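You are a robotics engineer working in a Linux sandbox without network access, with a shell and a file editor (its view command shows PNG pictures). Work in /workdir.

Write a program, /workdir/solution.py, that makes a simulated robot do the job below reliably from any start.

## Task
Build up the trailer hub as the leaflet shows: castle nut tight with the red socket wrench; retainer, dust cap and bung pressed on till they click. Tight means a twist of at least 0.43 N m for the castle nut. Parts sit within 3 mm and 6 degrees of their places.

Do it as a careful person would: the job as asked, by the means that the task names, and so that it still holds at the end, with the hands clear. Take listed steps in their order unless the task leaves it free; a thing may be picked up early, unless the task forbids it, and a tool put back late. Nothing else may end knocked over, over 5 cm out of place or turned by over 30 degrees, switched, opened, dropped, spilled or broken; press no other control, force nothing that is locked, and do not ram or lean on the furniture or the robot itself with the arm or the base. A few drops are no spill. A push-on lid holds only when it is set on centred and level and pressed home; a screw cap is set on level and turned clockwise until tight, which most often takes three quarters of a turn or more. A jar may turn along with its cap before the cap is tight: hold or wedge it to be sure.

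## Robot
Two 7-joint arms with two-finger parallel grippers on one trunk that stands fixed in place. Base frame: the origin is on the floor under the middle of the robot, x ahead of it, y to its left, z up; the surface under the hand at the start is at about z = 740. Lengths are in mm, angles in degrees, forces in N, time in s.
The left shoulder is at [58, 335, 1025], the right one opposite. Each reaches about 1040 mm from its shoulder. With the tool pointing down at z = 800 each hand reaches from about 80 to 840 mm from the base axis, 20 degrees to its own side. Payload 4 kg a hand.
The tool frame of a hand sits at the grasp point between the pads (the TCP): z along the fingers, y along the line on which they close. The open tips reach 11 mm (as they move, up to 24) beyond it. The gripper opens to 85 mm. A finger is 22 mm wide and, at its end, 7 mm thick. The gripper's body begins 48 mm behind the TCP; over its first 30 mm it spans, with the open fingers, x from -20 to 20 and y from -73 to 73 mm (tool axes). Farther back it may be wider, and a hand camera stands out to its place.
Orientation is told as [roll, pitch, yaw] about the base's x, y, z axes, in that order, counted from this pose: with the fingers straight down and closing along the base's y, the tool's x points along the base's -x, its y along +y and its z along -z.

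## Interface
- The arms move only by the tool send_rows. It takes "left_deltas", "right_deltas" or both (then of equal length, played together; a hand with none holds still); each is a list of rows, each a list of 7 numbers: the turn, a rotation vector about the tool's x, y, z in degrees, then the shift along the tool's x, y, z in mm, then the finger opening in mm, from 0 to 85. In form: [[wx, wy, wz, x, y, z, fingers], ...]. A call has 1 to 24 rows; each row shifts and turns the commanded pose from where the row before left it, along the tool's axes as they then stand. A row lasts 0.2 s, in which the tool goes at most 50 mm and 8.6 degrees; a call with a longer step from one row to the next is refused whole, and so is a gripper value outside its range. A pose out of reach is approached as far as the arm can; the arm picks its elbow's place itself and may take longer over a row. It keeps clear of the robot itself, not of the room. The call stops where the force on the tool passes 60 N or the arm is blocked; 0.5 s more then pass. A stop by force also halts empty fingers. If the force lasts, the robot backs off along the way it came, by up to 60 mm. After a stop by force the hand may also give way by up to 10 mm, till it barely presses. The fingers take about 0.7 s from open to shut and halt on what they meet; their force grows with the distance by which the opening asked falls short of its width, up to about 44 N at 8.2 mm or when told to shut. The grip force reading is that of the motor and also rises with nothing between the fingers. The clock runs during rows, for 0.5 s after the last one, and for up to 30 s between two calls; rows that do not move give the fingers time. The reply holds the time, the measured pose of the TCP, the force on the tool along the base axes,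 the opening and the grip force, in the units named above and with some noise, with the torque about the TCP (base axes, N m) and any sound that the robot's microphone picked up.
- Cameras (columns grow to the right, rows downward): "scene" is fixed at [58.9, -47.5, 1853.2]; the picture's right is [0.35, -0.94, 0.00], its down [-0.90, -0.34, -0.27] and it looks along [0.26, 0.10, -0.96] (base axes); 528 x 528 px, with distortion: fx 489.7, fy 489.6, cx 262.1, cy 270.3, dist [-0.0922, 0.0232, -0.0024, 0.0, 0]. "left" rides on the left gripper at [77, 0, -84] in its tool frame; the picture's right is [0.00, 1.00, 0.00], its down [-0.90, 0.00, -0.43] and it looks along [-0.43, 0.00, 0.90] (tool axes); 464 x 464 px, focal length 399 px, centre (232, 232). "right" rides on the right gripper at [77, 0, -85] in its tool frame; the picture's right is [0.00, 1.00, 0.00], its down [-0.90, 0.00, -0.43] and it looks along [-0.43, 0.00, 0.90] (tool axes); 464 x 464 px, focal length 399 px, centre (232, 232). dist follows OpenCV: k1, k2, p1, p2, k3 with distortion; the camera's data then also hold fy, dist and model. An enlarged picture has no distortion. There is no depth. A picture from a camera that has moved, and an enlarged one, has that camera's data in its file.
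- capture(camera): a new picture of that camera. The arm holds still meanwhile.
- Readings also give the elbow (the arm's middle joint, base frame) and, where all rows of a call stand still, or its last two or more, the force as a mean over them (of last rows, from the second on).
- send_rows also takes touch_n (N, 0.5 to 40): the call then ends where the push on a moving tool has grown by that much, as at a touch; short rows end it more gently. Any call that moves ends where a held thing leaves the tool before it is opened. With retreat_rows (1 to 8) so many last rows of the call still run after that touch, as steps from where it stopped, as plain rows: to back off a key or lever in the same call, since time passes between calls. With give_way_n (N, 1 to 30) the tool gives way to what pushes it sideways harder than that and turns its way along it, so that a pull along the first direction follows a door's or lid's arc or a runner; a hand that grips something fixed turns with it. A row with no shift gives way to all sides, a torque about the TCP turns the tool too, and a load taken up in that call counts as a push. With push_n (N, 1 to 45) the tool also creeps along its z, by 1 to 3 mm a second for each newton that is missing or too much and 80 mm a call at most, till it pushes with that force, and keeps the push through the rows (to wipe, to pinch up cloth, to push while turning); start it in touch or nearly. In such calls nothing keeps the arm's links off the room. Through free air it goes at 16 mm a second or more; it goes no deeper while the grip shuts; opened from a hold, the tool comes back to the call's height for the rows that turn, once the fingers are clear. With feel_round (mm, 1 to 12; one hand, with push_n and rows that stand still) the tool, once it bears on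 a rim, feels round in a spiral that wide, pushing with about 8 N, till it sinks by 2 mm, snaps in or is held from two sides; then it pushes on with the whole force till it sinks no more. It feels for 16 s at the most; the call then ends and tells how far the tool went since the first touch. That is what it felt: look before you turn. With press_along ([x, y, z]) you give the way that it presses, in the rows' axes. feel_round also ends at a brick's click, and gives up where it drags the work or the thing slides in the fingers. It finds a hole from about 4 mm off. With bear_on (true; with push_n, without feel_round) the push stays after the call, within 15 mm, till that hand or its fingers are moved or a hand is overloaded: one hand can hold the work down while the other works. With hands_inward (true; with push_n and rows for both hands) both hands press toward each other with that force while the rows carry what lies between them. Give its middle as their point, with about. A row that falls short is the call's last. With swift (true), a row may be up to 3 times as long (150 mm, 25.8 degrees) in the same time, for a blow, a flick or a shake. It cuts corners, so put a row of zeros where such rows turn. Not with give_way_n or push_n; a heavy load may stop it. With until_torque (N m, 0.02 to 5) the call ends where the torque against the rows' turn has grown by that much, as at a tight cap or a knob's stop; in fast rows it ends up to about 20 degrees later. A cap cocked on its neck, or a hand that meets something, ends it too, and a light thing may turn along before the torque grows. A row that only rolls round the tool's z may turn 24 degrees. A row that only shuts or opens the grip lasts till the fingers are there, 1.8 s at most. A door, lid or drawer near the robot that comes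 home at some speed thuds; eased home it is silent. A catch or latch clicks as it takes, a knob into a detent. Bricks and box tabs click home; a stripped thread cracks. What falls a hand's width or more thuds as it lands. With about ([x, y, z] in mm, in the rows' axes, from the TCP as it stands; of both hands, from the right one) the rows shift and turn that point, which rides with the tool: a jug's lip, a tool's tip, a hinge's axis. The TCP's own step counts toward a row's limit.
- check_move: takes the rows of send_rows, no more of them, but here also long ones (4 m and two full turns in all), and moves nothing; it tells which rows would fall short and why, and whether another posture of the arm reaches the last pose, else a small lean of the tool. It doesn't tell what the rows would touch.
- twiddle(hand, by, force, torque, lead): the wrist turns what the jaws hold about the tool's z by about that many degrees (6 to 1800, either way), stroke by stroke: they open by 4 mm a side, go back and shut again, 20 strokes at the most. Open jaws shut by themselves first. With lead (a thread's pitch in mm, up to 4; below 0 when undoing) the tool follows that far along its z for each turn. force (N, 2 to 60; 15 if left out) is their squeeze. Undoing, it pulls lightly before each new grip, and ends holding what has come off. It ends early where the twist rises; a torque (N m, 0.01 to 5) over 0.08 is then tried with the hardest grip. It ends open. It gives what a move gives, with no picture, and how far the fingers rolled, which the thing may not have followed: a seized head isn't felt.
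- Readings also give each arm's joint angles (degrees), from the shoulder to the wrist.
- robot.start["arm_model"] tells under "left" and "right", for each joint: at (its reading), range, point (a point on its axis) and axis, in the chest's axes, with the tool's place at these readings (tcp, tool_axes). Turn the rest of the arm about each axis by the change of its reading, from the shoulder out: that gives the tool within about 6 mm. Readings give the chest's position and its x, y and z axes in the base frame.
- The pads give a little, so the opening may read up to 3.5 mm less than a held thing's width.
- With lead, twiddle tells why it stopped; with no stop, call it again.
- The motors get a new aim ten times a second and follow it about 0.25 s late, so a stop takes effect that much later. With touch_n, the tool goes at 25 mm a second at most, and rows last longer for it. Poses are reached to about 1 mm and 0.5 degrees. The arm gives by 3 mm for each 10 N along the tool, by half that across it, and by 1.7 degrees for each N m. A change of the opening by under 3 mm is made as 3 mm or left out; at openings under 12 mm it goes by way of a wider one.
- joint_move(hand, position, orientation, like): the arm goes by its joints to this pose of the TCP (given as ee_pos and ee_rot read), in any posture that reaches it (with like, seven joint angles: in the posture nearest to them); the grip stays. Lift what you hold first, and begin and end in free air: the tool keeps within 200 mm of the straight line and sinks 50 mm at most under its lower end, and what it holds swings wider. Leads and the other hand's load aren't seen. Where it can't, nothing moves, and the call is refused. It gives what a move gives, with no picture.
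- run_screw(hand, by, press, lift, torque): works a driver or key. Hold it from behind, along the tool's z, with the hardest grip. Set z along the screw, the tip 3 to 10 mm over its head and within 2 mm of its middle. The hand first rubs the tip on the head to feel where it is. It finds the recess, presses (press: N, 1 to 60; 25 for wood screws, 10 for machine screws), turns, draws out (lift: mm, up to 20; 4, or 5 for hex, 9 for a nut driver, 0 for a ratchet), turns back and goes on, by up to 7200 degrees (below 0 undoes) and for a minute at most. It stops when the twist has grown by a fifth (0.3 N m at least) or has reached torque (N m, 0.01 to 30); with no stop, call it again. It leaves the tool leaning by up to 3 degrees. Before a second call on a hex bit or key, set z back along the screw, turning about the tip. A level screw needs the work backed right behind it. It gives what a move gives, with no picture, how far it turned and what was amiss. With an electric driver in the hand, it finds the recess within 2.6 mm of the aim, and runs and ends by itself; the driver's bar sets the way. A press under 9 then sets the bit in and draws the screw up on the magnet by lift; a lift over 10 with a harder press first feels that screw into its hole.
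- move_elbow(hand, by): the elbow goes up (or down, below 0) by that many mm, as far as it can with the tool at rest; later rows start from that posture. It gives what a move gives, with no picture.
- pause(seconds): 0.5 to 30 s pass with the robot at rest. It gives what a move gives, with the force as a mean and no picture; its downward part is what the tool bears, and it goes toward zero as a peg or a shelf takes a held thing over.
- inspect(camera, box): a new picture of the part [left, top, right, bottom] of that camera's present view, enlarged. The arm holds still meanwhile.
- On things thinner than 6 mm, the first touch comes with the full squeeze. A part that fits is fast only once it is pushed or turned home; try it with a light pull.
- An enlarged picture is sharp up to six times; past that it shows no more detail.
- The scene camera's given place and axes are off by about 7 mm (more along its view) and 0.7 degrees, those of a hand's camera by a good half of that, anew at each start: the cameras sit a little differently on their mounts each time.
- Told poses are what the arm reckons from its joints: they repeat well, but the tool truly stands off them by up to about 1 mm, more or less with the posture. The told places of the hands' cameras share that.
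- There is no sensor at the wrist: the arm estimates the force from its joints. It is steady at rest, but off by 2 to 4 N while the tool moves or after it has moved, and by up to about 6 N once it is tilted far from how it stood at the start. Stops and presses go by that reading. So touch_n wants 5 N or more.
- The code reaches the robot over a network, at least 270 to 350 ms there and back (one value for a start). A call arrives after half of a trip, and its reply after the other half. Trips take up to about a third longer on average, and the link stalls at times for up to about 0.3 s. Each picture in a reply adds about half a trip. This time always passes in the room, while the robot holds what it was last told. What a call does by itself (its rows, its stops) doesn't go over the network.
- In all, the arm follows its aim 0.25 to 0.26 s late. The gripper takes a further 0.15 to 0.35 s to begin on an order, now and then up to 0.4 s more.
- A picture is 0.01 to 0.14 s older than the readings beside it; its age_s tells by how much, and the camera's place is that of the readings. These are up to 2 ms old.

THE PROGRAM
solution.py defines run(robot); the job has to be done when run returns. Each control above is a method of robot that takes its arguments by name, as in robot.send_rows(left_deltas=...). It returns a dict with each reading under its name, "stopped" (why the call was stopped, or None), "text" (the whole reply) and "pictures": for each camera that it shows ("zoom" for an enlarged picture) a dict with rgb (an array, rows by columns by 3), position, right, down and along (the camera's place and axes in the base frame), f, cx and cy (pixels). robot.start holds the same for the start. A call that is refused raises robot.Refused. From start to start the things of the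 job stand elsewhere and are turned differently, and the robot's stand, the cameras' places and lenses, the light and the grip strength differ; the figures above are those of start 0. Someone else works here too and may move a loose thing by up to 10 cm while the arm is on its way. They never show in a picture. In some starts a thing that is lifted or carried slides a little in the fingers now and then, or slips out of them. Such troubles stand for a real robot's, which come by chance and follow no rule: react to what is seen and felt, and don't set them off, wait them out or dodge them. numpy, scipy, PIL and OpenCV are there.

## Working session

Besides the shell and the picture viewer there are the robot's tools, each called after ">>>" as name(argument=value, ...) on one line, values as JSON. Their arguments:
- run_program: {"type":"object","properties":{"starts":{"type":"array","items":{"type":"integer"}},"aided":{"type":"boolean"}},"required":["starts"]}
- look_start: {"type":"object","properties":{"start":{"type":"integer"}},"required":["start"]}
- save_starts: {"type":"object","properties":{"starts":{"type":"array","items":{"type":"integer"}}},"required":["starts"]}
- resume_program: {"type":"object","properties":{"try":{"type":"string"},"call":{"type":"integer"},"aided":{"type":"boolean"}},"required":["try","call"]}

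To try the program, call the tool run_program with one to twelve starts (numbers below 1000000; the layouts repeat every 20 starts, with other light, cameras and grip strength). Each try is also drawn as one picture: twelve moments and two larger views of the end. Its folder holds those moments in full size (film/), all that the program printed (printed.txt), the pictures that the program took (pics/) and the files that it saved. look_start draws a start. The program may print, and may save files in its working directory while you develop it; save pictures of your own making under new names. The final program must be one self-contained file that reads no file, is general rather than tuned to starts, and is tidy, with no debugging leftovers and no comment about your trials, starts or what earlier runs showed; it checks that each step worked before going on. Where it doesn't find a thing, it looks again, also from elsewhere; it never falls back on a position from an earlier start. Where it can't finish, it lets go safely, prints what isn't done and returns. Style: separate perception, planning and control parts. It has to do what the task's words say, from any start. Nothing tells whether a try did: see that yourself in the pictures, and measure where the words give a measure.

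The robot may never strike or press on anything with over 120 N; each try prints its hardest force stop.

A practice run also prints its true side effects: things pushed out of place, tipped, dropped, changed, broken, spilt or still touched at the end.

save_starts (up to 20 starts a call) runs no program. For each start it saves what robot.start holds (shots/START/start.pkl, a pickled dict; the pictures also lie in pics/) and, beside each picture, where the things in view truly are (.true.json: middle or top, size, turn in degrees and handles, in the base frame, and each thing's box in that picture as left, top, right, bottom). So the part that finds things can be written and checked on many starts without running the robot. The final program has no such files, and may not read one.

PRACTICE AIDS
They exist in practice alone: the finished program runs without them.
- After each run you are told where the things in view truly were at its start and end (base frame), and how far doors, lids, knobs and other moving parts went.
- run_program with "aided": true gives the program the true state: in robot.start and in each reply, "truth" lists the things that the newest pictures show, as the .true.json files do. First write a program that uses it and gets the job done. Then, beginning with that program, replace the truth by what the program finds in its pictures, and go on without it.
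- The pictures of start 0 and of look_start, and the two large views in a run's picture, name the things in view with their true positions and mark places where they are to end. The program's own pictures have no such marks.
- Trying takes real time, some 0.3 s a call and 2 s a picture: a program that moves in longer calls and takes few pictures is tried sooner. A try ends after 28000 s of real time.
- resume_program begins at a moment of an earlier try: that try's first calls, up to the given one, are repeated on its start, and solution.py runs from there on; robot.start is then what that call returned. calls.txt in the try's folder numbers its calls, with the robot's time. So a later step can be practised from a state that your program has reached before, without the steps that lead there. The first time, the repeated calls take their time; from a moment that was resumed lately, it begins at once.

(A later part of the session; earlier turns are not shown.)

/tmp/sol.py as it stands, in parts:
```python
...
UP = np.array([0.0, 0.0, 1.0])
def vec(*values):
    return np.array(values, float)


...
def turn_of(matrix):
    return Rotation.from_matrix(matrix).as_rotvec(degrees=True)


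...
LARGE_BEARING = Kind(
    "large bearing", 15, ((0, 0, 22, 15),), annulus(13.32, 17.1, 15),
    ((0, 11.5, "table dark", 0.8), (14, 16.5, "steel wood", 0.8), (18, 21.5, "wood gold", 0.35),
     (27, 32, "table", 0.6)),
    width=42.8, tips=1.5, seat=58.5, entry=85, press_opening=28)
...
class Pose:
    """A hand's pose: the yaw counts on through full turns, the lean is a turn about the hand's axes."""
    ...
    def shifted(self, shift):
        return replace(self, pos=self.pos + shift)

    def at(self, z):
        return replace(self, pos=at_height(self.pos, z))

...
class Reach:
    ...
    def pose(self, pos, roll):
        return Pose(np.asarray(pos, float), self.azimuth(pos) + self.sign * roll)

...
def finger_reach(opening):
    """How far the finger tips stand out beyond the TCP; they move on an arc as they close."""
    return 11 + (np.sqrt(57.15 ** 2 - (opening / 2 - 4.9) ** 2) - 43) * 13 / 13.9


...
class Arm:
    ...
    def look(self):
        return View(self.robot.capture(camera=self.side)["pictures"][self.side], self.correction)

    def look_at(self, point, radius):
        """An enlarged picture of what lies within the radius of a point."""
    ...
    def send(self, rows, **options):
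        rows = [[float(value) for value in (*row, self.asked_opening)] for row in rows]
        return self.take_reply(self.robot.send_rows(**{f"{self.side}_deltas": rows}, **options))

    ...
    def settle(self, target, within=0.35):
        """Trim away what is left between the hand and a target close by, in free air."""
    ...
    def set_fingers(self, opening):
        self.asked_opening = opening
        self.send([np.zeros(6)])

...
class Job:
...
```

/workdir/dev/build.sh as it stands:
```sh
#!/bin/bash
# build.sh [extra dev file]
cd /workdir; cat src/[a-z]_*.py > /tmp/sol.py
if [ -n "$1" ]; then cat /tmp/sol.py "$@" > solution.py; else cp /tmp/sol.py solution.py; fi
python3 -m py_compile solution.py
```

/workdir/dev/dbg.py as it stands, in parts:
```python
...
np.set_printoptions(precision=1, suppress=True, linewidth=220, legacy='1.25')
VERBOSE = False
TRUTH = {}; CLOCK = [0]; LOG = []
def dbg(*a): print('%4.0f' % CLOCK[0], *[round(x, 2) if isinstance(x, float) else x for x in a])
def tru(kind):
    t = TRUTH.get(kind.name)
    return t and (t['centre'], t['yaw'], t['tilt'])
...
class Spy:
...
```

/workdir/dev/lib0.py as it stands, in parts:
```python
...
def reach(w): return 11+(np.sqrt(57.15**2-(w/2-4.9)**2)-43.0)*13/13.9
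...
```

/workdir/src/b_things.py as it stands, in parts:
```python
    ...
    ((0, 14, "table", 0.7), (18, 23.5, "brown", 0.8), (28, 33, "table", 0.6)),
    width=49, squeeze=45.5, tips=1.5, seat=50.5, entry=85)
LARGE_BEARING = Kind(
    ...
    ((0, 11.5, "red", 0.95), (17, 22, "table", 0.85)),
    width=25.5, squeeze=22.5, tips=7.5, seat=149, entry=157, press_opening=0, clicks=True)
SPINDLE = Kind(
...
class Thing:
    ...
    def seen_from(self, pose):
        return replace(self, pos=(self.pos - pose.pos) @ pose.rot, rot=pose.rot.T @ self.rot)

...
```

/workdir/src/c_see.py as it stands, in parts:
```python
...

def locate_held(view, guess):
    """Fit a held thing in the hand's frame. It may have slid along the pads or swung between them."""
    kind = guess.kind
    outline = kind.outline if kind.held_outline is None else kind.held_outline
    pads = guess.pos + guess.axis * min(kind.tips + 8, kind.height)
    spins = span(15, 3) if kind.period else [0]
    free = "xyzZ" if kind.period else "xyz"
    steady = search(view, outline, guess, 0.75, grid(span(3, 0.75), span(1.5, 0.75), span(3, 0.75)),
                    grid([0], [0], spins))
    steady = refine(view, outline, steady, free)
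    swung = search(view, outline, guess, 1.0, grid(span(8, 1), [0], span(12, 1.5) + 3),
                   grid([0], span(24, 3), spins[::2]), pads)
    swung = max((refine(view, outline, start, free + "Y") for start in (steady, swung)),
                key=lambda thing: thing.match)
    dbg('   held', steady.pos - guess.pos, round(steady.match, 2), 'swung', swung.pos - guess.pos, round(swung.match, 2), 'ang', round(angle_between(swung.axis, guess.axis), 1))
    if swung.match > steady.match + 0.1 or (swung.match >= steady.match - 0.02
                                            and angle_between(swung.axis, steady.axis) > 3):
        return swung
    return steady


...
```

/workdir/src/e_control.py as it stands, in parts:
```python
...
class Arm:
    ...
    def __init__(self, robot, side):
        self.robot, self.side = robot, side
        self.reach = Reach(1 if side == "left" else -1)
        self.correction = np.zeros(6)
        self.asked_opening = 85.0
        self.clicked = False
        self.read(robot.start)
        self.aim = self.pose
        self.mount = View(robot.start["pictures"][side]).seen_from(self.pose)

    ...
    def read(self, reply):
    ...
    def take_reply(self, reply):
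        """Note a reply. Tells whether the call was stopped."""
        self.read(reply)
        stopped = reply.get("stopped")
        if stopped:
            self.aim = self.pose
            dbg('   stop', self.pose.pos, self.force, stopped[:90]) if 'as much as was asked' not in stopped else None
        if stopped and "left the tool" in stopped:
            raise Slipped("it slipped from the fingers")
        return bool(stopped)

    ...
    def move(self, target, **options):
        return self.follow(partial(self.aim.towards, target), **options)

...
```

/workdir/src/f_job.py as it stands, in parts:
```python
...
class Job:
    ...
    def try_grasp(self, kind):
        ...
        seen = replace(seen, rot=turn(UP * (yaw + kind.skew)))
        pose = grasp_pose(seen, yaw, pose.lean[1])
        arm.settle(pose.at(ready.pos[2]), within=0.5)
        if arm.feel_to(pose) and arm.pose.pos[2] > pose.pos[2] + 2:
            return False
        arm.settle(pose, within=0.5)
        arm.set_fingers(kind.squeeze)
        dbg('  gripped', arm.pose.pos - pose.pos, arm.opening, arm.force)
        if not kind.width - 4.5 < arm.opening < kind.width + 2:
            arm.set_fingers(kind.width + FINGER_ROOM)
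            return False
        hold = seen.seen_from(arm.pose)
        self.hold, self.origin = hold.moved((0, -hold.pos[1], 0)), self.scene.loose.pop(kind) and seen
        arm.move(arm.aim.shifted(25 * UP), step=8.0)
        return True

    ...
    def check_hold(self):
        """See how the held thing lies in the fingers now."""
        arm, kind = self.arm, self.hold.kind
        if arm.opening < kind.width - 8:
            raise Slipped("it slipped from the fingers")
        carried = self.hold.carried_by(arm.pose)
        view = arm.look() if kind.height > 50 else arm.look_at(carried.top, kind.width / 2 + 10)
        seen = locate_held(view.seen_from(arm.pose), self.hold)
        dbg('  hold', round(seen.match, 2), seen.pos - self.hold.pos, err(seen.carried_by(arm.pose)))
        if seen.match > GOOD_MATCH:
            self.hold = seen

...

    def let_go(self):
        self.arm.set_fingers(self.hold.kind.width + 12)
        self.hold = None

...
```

```bash
cd /workdir; python3 - <<'E'
def sub(p,a,b,n=1):
    s=open(p).read(); assert s.count(a)>=1,(p,a); open(p,'w').write(s.replace(a,b))
sub('src/b_things.py','squeeze=45.5','squeeze=38')
sub('src/b_things.py','squeeze=22.5','squeeze=21.5')
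sub('src/c_see.py','''def locate_held(view, guess):''','''def locate_held(view, guess, opening):''')
sub('src/c_see.py','''    pads = guess.pos +''','''    if kind.squeeze:
        squash = min(1.0, opening / kind.width)
        outline = outline * (1, squash, 1, 1, squash, 1, 1)
    pads = guess.pos +''')
sub('src/e_control.py','''        self.clicked = False
        self.read(robot.start)''','''        self.clicked = False
        self.carrying = False
        self.read(robot.start)''')
sub('src/e_control.py','if stopped and "left the tool" in stopped:','if stopped and self.carrying and "left the tool" in stopped:')
sub('src/f_job.py','locate_held(view.seen_from(arm.pose), self.hold)','locate_held(view.seen_from(arm.pose), self.hold, arm.opening)')
sub('src/f_job.py','if not kind.width - 4.5 < arm.opening < kind.width + 2:','if not (kind.squeeze or kind.width) - 4 < arm.opening < kind.width + 2:')
sub('src/f_job.py','if arm.opening < kind.width - 8:','if arm.opening < (kind.squeeze or kind.width) - 6:')
sub('src/f_job.py','''        arm.move(arm.aim.shifted(25 * UP), step=8.0)
''','''        arm.carrying = True
        arm.move(arm.aim.shifted(25 * UP), step=8.0)
''')
sub('src/f_job.py','''    def let_go(self):
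''','''    def let_go(self):
        self.arm.carrying = False
''')
sub('dev/dbg.py','VERBOSE = False','VERBOSE = True')
E
dev/build.sh dev/dbg.py
```

```text
(no output)
```

>>> run_program(starts=[4], aided=true)

```text
start 4: the program ran to its end; ended at 154 s after 75 calls; force stops 0; side effects: none; picture: runs/025_start4/film.png
truly, at the start (base frame, mm): grease seal middle [396.0, 99.0, 744.0], turned 150.0 degrees; large bearing middle [388.0, -45.0, 747.0], turned 68.0 degrees; hub casting middle [472.0, 335.0, 775.0], turned 36.0 degrees; small bearing middle [485.0, 169.0, 747.0], turned 5.0 degrees; spindle washer middle [420.0, -140.0, 760.0], turned -90.0 degrees; castle nut middle [371.0, -218.0, 747.0], turned 163.0 degrees; nut retainer middle [573.0, -216.0, 746.0], turned 108.0 degrees; dust cap middle [481.0, -246.0, 759.0], turned -21.0 degrees; rubber bung middle [573.0, -145.0, 747.0], turned 88.0 degrees; red socket wrench middle [537.0, -368.0, 779.0], turned -104.0 degrees
truly, at the end (base frame, mm): grease seal middle [530.0, -1.0, 798.0], turned 161.0 degrees; large bearing middle [388.0, -46.0, 747.0], turned 62.0 degrees; hub casting middle [472.0, 335.0, 775.0], turned 36.0 degrees; spindle washer middle [420.0, -140.0, 760.0], turned -90.0 degrees; castle nut middle [371.0, -218.0, 747.0], turned 163.0 degrees; nut retainer middle [573.0, -216.0, 746.0], turned 108.0 degrees; dust cap middle [481.0, -246.0, 759.0], turned -21.0 degrees; rubber bung middle [573.0, -145.0, 747.0], turned 88.0 degrees; red socket wrench middle [537.0, -368.0, 779.0], turned -104.0 degrees; trailer hub leaflet middle [823.0, -62.0, 873.0], turned -90.0 degrees
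.4 -2.2 0.0 y2 t0)'), ('small ', 0.95, 'e(3.0 -3.4 0.5 t0)'), ('rubber', 0.92, 'e(-0.2 1.5 0.0 t0)'), ('dust c', 0.88, 'e(-1.8 -2.5 0.0 t0)'), ('grease', 0.87, 'e(2.3 -1.0 0.0 t0)'), ('large ', 0.71, 'e(0.7 0.5 0.5 t0)')]
  63    calib [ 0.2 -1.7  5.3 -0.2 -0.1  0.1  2.1 -1.2 -0.1] [0.98, 0.98, 0.87, 0.96, 1.0, 1.0] [array([ 0., -0.]), array([0.2, 0.1]), array([ 0.2, -0.1])]
  63 axis right [531.1  -0.8 740. ] -0.11
  90    calib [-2.6  3.  -0.5 -0.1  0.1 -0.2 -1.3  0.5  0. ] [0.99, 0.99, 0.91, 0.88, 1.0, 1.0] [array([ 0.2, -0.2]), array([ 0.2, -0. ]), array([ 0. , -0.1])]
  90 axis left [529.7  -0.3 740. ] -0.06
  90 == grease seal
  90   grasp left [398.3  98.  740. ] roll 180 lean 0.0 gap 26
  94   grasp left [396.3  98.9 740. ] roll 180 lean 0.0 gap 26
 105   close 0.89 e(0.3 -0.1 0.0 t0) moved [-0. -0.  0.]
 113   gripped [-0.6  0.1  0.7] 39.1 [0.8 1.5 2. ]
 119    held [-1.6  0.8  1.6] 0.78 swung [ 0.1  0.5 -0.6] 0.82 ang 1.6
 119   hold 0.78 [-1.6  0.8  1.6] e(-1.5 0.3 -1.2 t0)
 126   lowered 72.8 [ -0.5  -0.6 -76.2] [1.  0.5 0.1] e(-0.8 -0.9 -84.2 t0)
 131    on spindle grease seal [ 0.8 -1.1  4.2] 0.73 along 4.0 tilt 2.2
 131   seen 0.73 over seat 1.4 e(-0.3 0.2 -2.1 t8)
 131 == large bearing
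 131   grasp left [387.4 -46.  740. ] roll 190 lean 0.0 gap 26
 135   grasp left [387.4 -45.  740. ] roll 190 lean 0.0 gap 25
 145   close 0.96 e(0.0 -0.8 0.5 t0) moved [ 0.6 -0.8  0. ]
 152   gripped [ 0.6 -0.9  5.9] 39.1 [-0.1  1.3  8.9]
 153    stop [387.9 -45.7 786.2] [1.5 1.2 0. ] stopped in row 4 (left hand): the held thing left the tool; the commanded pose is now the 
take
    if self.try_grasp(kind):
       ~~~~~~~~~~~~~~^^^^^^
  File "solution.py", line 1111, in try_grasp
    arm.move(arm.aim.shifted(25 * UP), step=8.0)
    ~~~~~~~~^^^^^^^^^^^^^^^^^^^^^^^^^^^^^^^^^^^^
  File "solution.py", line 810, in move
    return self.follow(partial(self.aim.towards, target), **options)
           ~~~~~~~~~~~^^^^^^^^^^^^^^^^^^^^^^^^^^^^^^^^^^^^^^^^^^^^^^
  File "solution.py", line 805, in follow
    if self.send(rows[first:first + 24], **options):
       ~~~~~~~~~^^^^^^^^^^^^^^^^^^^^^^^^^^^^^^^^^^^
  File "solution.py", line 793, in send
    return self.take_reply(self.robot.send_rows(**{f"{self.side}_deltas": rows}, **options))
           ~~~~~~~~~~~~~~~^^^^^^^^^^^^^^^^^^^^^^^^^^^^^^^^^^^^^^^^^^^^^^^^^^^^^^^^^^^^^^^^^^
  File "solution.py", line 788, in take_reply
    raise Slipped("it slipped from the fingers")
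<run_path>.Slipped: it slipped from the fingers
```

```bash
cd /workdir; tail -12 runs/025_start4/calls.txt; cat > dev/x0.py <<'E'
def attach(robot, side, opening):
    r = Spy(robot); st = dict(r.pause(seconds=0.5)); st['pictures'] = {}
    for s in ('left', 'right'): st['pictures'][s] = r.capture(camera=s)['pictures'][s]
    r.start = st
    job = Job(r); job.arm = job.arms[side == 'right']; job.arm.asked_opening = opening
    return r, job, job.arm
E
cat > dev/x1.py <<'E'
def run(robot):
    r, job, arm = attach(robot, 'left', 62.8)
    home = arm.pose; dbg(home.pos)
    for tips in (1.5, 3.5, 2.5, 1.5, 0.5, -0.5, -1.5):
        arm.move(home.shifted(30 * UP))
        arm.look(); c = TRUTH['large bearing']['centre']
        p = Pose(vec(c[0], c[1] - 0.3, 740 + tips + finger_reach(42.8)), home.yaw); arm.move(p, step=8); arm.settle(p, 0.2)
        z0 = arm.pose.pos - p.pos
        arm.set_fingers(0)
        dbg(tips, z0, arm.pose.pos - p.pos, arm.opening, arm.force)
        arm.move(arm.aim.shifted(25 * UP), step=8); arm.look(); dbg('  up', tru(LARGE_BEARING), arm.opening)
        if tips == 0.5: arm.look_at(vec(c[0], c[1], 775), 25)
        arm.move(p.shifted(1 * UP), step=8); arm.set_fingers(62.8)
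E
dev/build.sh dev/dbg.py dev/x0.py dev/x1.py
```

```text
64 131.4 s inspect
65 133.0 s send_rows
66 134.6 s send_rows
67 135.0 s capture
68 137.2 s send_rows
69 144.9 s send_rows
70 145.3 s inspect
71 146.5 s send_rows
72 147.6 s send_rows
73 149.8 s send_rows
74 152.0 s send_rows
75 153.4 s send_rows
```

>>> resume_program(try="025_start4", call=73, aided=true)

```text
start 4: the program ran to its end; ended at 256 s after 85 calls; force stops 0; side effects: none; picture: runs/026_start4/film.png
truly, at the start (base frame, mm): grease seal middle [396.0, 99.0, 744.0], turned 150.0 degrees; large bearing middle [388.0, -45.0, 747.0], turned 68.0 degrees; hub casting middle [472.0, 335.0, 775.0], turned 36.0 degrees; small bearing middle [485.0, 169.0, 747.0], turned 5.0 degrees; spindle washer middle [420.0, -140.0, 760.0], turned -90.0 degrees; castle nut middle [371.0, -218.0, 747.0], turned 163.0 degrees; nut retainer middle [573.0, -216.0, 746.0], turned 108.0 degrees; dust cap middle [481.0, -246.0, 759.0], turned -21.0 degrees; rubber bung middle [573.0, -145.0, 747.0], turned 88.0 degrees; red socket wrench middle [537.0, -368.0, 779.0], turned -104.0 degrees
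truly, at the end (base frame, mm): grease seal middle [530.0, -1.0, 798.0], turned 161.0 degrees; large bearing middle [378.0, -57.0, 747.0], turned 63.0 degrees; hub casting middle [472.0, 335.0, 775.0], turned 36.0 degrees; spindle washer middle [420.0, -140.0, 760.0], turned -90.0 degrees; castle nut middle [371.0, -218.0, 747.0], turned 163.0 degrees; nut retainer middle [573.0, -216.0, 746.0], turned 108.0 degrees; dust cap middle [481.0, -246.0, 759.0], turned -21.0 degrees; rubber bung middle [573.0, -145.0, 747.0], turned 88.0 degrees; red socket wrench middle [537.0, -368.0, 779.0], turned -104.0 degrees; trailer hub leaflet middle [823.0, -62.0, 873.0], turned -90.0 degrees
 151 [387.7 -46.2 764.8]
 162 1.5 [-0.4  0.3 -0.5] [ 0.2  0.7 -0.7] 42.8 [ 0.7  1.1 -0.4]
 164   up ([389.0, -45.0, 773.0], 68.0, 0) 42.8
 177 3.5 [-0.8 -0.5 -0.3] [ 0.6 -1.2  5. ] 38.4 [0.  2.1 8.6]
 178    stop [387.3 -45.2 785.5] [0.8 2.3 1.7] stopped in row 4 (left hand): the held thing left the tool; the commanded pose is now the 
 178   up ([388.0, -46.0, 747.0], 63.0, 0) 6.8
 190 2.5 [ 0.   0.1 -0.2] [0.6 0.1 1.1] 41.5 [0.3 1.  2.8]
 192   up ([379.0, -57.0, 771.0], 63.0, 2) 41.5
 205 1.5 [-0.5  0.6 -0.4] [-0.2  0.7 -0.4] 41.9 [1.1 0.5 0.8]
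 207   up ([379.0, -57.0, 772.0], 63.0, 0) 41.9
 220 0.5 [0.6 0.8 0.7] [0.4 0.6 0.5] 41.9 [0.2 1.1 0.8]
 222   up ([379.0, -56.0, 772.0], 63.0, 0) 41.9
 236 -0.5 [-0.1  0.9 -0.3] [0.6 0.5 0.9] 41.9 [1.  1.  2.8]
 237   up ([378.0, -56.0, 771.0], 63.0, 0) 41.9
 251 -1.5 [ 0.9 -0.6  0. ] [ 0.7 -0.4  1.9] 41.9 [1.3 1.7 4. ]
 252   up ([378.0, -56.0, 770.0], 63.0, 0) 41.9
```

```bash
cd /workdir; cat > dev/x1.py <<'E'
def run(robot):
    r, job, arm = attach(robot, 'left', 62.8)
    rng = np.random.default_rng(0)
    arm.move(arm.pose.at(930)); T = arm.reach.pose(vec(530, 0, 930), 180); arm.move(T)
    for gain, still, rot in ((1, 0, 1), (0.5, 0, 1), (0.7, 2, 1), (0.7, 0, 0)):
        for trial in range(4):
            arm.aim = arm.pose
            arm.move(T.shifted((*rng.normal(0, 30, 2), 30))); arm.move(T.shifted(10 * UP)); arm.move(T, step=8)
            es = [arm.pose.pos - T.pos]
            for i in range(5):
                e = T.pos - arm.pose.pos; w = turn_of(arm.pose.rot.T @ T.rot)
                arm.send([(*(gain * rot * w), *(gain * e @ arm.pose.rot))] + [np.zeros(6)] * still)
                es.append(arm.pose.pos - T.pos)
            print(gain, still, rot, *es, arm.pose.lean)
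    for i in range(4):
        arm.read(r.pause(seconds=1.0)); print(arm.pose.pos - T.pos, end='')
E
dev/build.sh dev/dbg.py dev/x0.py dev/x1.py
```

```text
(no output)
```

>>> resume_program(try="025_start4", call=73, aided=true)

```text
start 4: the program ran to its end; ended at 314 s after 137 calls; force stops 0; side effects: none; picture: runs/027_start4/film.png
truly, at the start (base frame, mm): grease seal middle [396.0, 99.0, 744.0], turned 150.0 degrees; large bearing middle [388.0, -45.0, 747.0], turned 68.0 degrees; hub casting middle [472.0, 335.0, 775.0], turned 36.0 degrees; small bearing middle [485.0, 169.0, 747.0], turned 5.0 degrees; spindle washer middle [420.0, -140.0, 760.0], turned -90.0 degrees; castle nut middle [371.0, -218.0, 747.0], turned 163.0 degrees; nut retainer middle [573.0, -216.0, 746.0], turned 108.0 degrees; dust cap middle [481.0, -246.0, 759.0], turned -21.0 degrees; rubber bung middle [573.0, -145.0, 747.0], turned 88.0 degrees; red socket wrench middle [537.0, -368.0, 779.0], turned -104.0 degrees
truly, at the end (base frame, mm): grease seal middle [530.0, -1.0, 798.0], turned 161.0 degrees; large bearing middle [388.0, -45.0, 747.0], turned 68.0 degrees; small bearing middle [485.0, 169.0, 747.0], turned 5.0 degrees; spindle washer middle [420.0, -140.0, 760.0], turned -90.0 degrees; castle nut middle [371.0, -218.0, 747.0], turned 163.0 degrees; nut retainer middle [573.0, -216.0, 746.0], turned 108.0 degrees; dust cap middle [481.0, -246.0, 759.0], turned -21.0 degrees; rubber bung middle [573.0, -145.0, 747.0], turned 88.0 degrees; trailer hub leaflet middle [823.0, -62.0, 873.0], turned -90.0 degrees; red socket wrench middle [537.0, -368.0, 779.0], turned -104.0 degrees
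1 0 1 [-0.7 -0.3 -0.5] [ 0.6 -0.6  0.3] [-0.1  0.5  0.3] [-0.7 -0.2  0.2] [ 0.4 -0.7  0. ] [ 0.8  0.3 -0.2] [-0.2 -0.3  0. ]
1 0 1 [0.  0.6 0.4] [-0.7 -0.8 -0.6] [0.1 0.4 0.1] [-0.4  0.3  0.2] [ 1.  -0.5 -0.1] [-1.  -0.   0.3] [-0.1 -0.1  0. ]
1 0 1 [ 0.1  0.4 -0.4] [ 0.5 -0.5  0.1] [0.1 0.3 0.2] [0.3 0.4 0.2] [-0.5 -0.7  0.2] [ 0.5  0.2 -0.8] [-0.1 -0.2  0. ]
1 0 1 [-0.9  0.3 -0.4] [ 0.4 -0.4  1.4] [ 0.4  0.3 -0.7] [-1.  -0.2 -1. ] [ 0.3 -0.   0.9] [0.1 0.3 0.7] [-0.3  0.1  0. ]
0.5 0 1 [ 0.3 -0.1 -1.1] [-0.6 -0.1 -0.4] [-0.1 -0.   0. ] [-0.2 -0.2  0.2] [-0.2 -0.2  0.1] [-0.2 -0.2  0.1] [ 0.   0.1 -0. ]
0.5 0 1 [ 0.2  0.5 -0.8] [0.4 0.5 0. ] [ 0.3  0.5 -0.2] [ 0.3 -0.7  1.1] [ 0.4 -0.4 -0.1] [-0.8 -0.2 -0.2] [ 0.   0.1 -0. ]
0.5 0 1 [0.5 0.6 0.5] [ 0.5 -0.5  0. ] [ 0.5 -0.3 -0.1] [-0.6  0.4  0.4] [-0.4  0.4  0.1] [-0.4  0.4  0.2] [0.2 0.1 0. ]
0.5 0 1 [ 0.1 -0.2 -0.9] [ 0.3 -0.2 -0.5] [ 0.4  0.6 -0.6] [ 0.4 -0.9  0.6] [ 0.4 -0.7  0.5] [-0.3  0.2  0.1] [0. 0. 0.]
0.7 2 1 [-0.2  0.2 -0.6] [ 0.   0.1 -0.2] [0.3 0.1 0.7] [-0.4 -0.4  0.1] [-0.2 -0.4  0.2] [0.  0.5 0.1] [0.1 0.1 0. ]
0.7 2 1 [ 0.3 -0.  -1.1] [ 0.5 -0.2  0.3] [-0.5  0.   0.2] [0.5 0.  0.1] [0.5 0.  0.3] [-0.4  0.1  0.3] [-0.1  0.  -0. ]
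0.7 2 1 [-0.6  0.  -0.7] [-0.3  0.1 -0.3] [ 0.  -0.   0.1] [ 0.  -0.   0.3] [ 0.  -0.   0.3] [ 0.1  0.2 -0.7] [ 0.4 -0.1 -0. ]
0.7 2 1 [ 0.4 -0.2  0.1] [ 0.6 -0.3  0.6] [-0.3 -0.1 -0.4] [-0.5  0.1  0.7] [-0.4 -0.  -0.5] [ 0.6 -0.  -0.7] [0. 0. 0.]
0.7 0 0 [-0.2 -0.1  0.3] [-0.2 -0.4  0.7] [ 0.   1.  -0.3] [ 0.  -0.3  0. ] [ 0.1 -0.2  0.2] [ 0.1 -0.2  0.2] [0. 0. 0.]
0.7 0 0 [-0.6  0.5 -0.7] [ 0.1  0.5 -0.1] [0.1 0.4 0.2] [-0.1 -0.7  0.3] [0.2 0.5 0.1] [ 0.1 -0.8  0.1] [-0.   0.1 -0. ]
0.7 0 0 [ 0.   0.1 -0.1] [0.  0.1 0.1] [0.  0.2 0. ] [0.  0.1 0. ] [0.  0.1 0. ] [0.  0.1 0. ] [-0.   0.1  0. ]
0.7 0 0 [ 0.3  0.  -0.4] [ 0.4 -0.1  0. ] [-0.8  0.2  0.2] [0.4 0.3 0.3] [-0.5 -0.3  0.1] [-0.1 -0.1  0.1] [-0.  -0.3 -0. ]
[-0.1 -0.1  0.2][-0.1 -0.1  0.2][-0.1 -0.1  0.2][-0.1 -0.1  0.2]
```

```bash
cd /workdir; cat runs/027*/printed.txt
```

```text
1 0 1 [-0.7 -0.3 -0.5] [ 0.6 -0.6  0.3] [-0.1  0.5  0.3] [-0.7 -0.2  0.2] [ 0.4 -0.7  0. ] [ 0.8  0.3 -0.2] [-0.2 -0.3  0. ]
1 0 1 [0.  0.6 0.4] [-0.7 -0.8 -0.6] [0.1 0.4 0.1] [-0.4  0.3  0.2] [ 1.  -0.5 -0.1] [-1.  -0.   0.3] [-0.1 -0.1  0. ]
1 0 1 [ 0.1  0.4 -0.4] [ 0.5 -0.5  0.1] [0.1 0.3 0.2] [0.3 0.4 0.2] [-0.5 -0.7  0.2] [ 0.5  0.2 -0.8] [-0.1 -0.2  0. ]
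1 0 1 [-0.9  0.3 -0.4] [ 0.4 -0.4  1.4] [ 0.4  0.3 -0.7] [-1.  -0.2 -1. ] [ 0.3 -0.   0.9] [0.1 0.3 0.7] [-0.3  0.1  0. ]
0.5 0 1 [ 0.3 -0.1 -1.1] [-0.6 -0.1 -0.4] [-0.1 -0.   0. ] [-0.2 -0.2  0.2] [-0.2 -0.2  0.1] [-0.2 -0.2  0.1] [ 0.   0.1 -0. ]
0.5 0 1 [ 0.2  0.5 -0.8] [0.4 0.5 0. ] [ 0.3  0.5 -0.2] [ 0.3 -0.7  1.1] [ 0.4 -0.4 -0.1] [-0.8 -0.2 -0.2] [ 0.   0.1 -0. ]
0.5 0 1 [0.5 0.6 0.5] [ 0.5 -0.5  0. ] [ 0.5 -0.3 -0.1] [-0.6  0.4  0.4] [-0.4  0.4  0.1] [-0.4  0.4  0.2] [0.2 0.1 0. ]
0.5 0 1 [ 0.1 -0.2 -0.9] [ 0.3 -0.2 -0.5] [ 0.4  0.6 -0.6] [ 0.4 -0.9  0.6] [ 0.4 -0.7  0.5] [-0.3  0.2  0.1] [0. 0. 0.]
0.7 2 1 [-0.2  0.2 -0.6] [ 0.   0.1 -0.2] [0.3 0.1 0.7] [-0.4 -0.4  0.1] [-0.2 -0.4  0.2] [0.  0.5 0.1] [0.1 0.1 0. ]
0.7 2 1 [ 0.3 -0.  -1.1] [ 0.5 -0.2  0.3] [-0.5  0.   0.2] [0.5 0.  0.1] [0.5 0.  0.3] [-0.4  0.1  0.3] [-0.1  0.  -0. ]
0.7 2 1 [-0.6  0.  -0.7] [-0.3  0.1 -0.3] [ 0.  -0.   0.1] [ 0.  -0.   0.3] [ 0.  -0.   0.3] [ 0.1  0.2 -0.7] [ 0.4 -0.1 -0. ]
0.7 2 1 [ 0.4 -0.2  0.1] [ 0.6 -0.3  0.6] [-0.3 -0.1 -0.4] [-0.5  0.1  0.7] [-0.4 -0.  -0.5] [ 0.6 -0.  -0.7] [0. 0. 0.]
0.7 0 0 [-0.2 -0.1  0.3] [-0.2 -0.4  0.7] [ 0.   1.  -0.3] [ 0.  -0.3  0. ] [ 0.1 -0.2  0.2] [ 0.1 -0.2  0.2] [0. 0. 0.]
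0.7 0 0 [-0.6  0.5 -0.7] [ 0.1  0.5 -0.1] [0.1 0.4 0.2] [-0.1 -0.7  0.3] [0.2 0.5 0.1] [ 0.1 -0.8  0.1] [-0.   0.1 -0. ]
0.7 0 0 [ 0.   0.1 -0.1] [0.  0.1 0.1] [0.  0.2 0. ] [0.  0.1 0. ] [0.  0.1 0. ] [0.  0.1 0. ] [-0.   0.1  0. ]
0.7 0 0 [ 0.3  0.  -0.4] [ 0.4 -0.1  0. ] [-0.8  0.2  0.2] [0.4 0.3 0.3] [-0.5 -0.3  0.1] [-0.1 -0.1  0.1] [-0.  -0.3 -0. ]
[-0.1 -0.1  0.2][-0.1 -0.1  0.2][-0.1 -0.1  0.2][-0.1 -0.1  0.2]
```

```bash
cd /workdir; ls; ls src dev runs; wc -l src/*
```

```text
__pycache__
dev
pics
runs
shots
solution.py
src
start0
dev:
build.sh
collect.py
ctl.py
dbg.py
lib0.py
mont.py
t_cal.py
t_close.py
t_dims.py
t_mat.py
t_spot.py
vis.py
x0.py
x1.py

runs:
002_start0
003_start4
004_start4
005_start4
006_start4
007_start4
008_start4
009_start4
010_start4
011_start4
012_start4
013_start4
014_start4
015_start4
016_start4
017_start4
018_start4
019_start0
019_start16
020_start4
021_start100
021_start121
021_start142
021_start163
021_start185
021_start207
021_start228
021_start249
021_start271
021_start292
021_start314
021_start338
022_start4
023_start4
024_start4
025_start4
026_start4
027_start4

src:
a_head.py
b_things.py
c_see.py
d_plan.py
e_control.py
f_job.py
   71 src/a_head.py
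  150 src/b_things.py
  336 src/c_see.py
  167 src/d_plan.py
  192 src/e_control.py
  397 src/f_job.py
 1313 total
```

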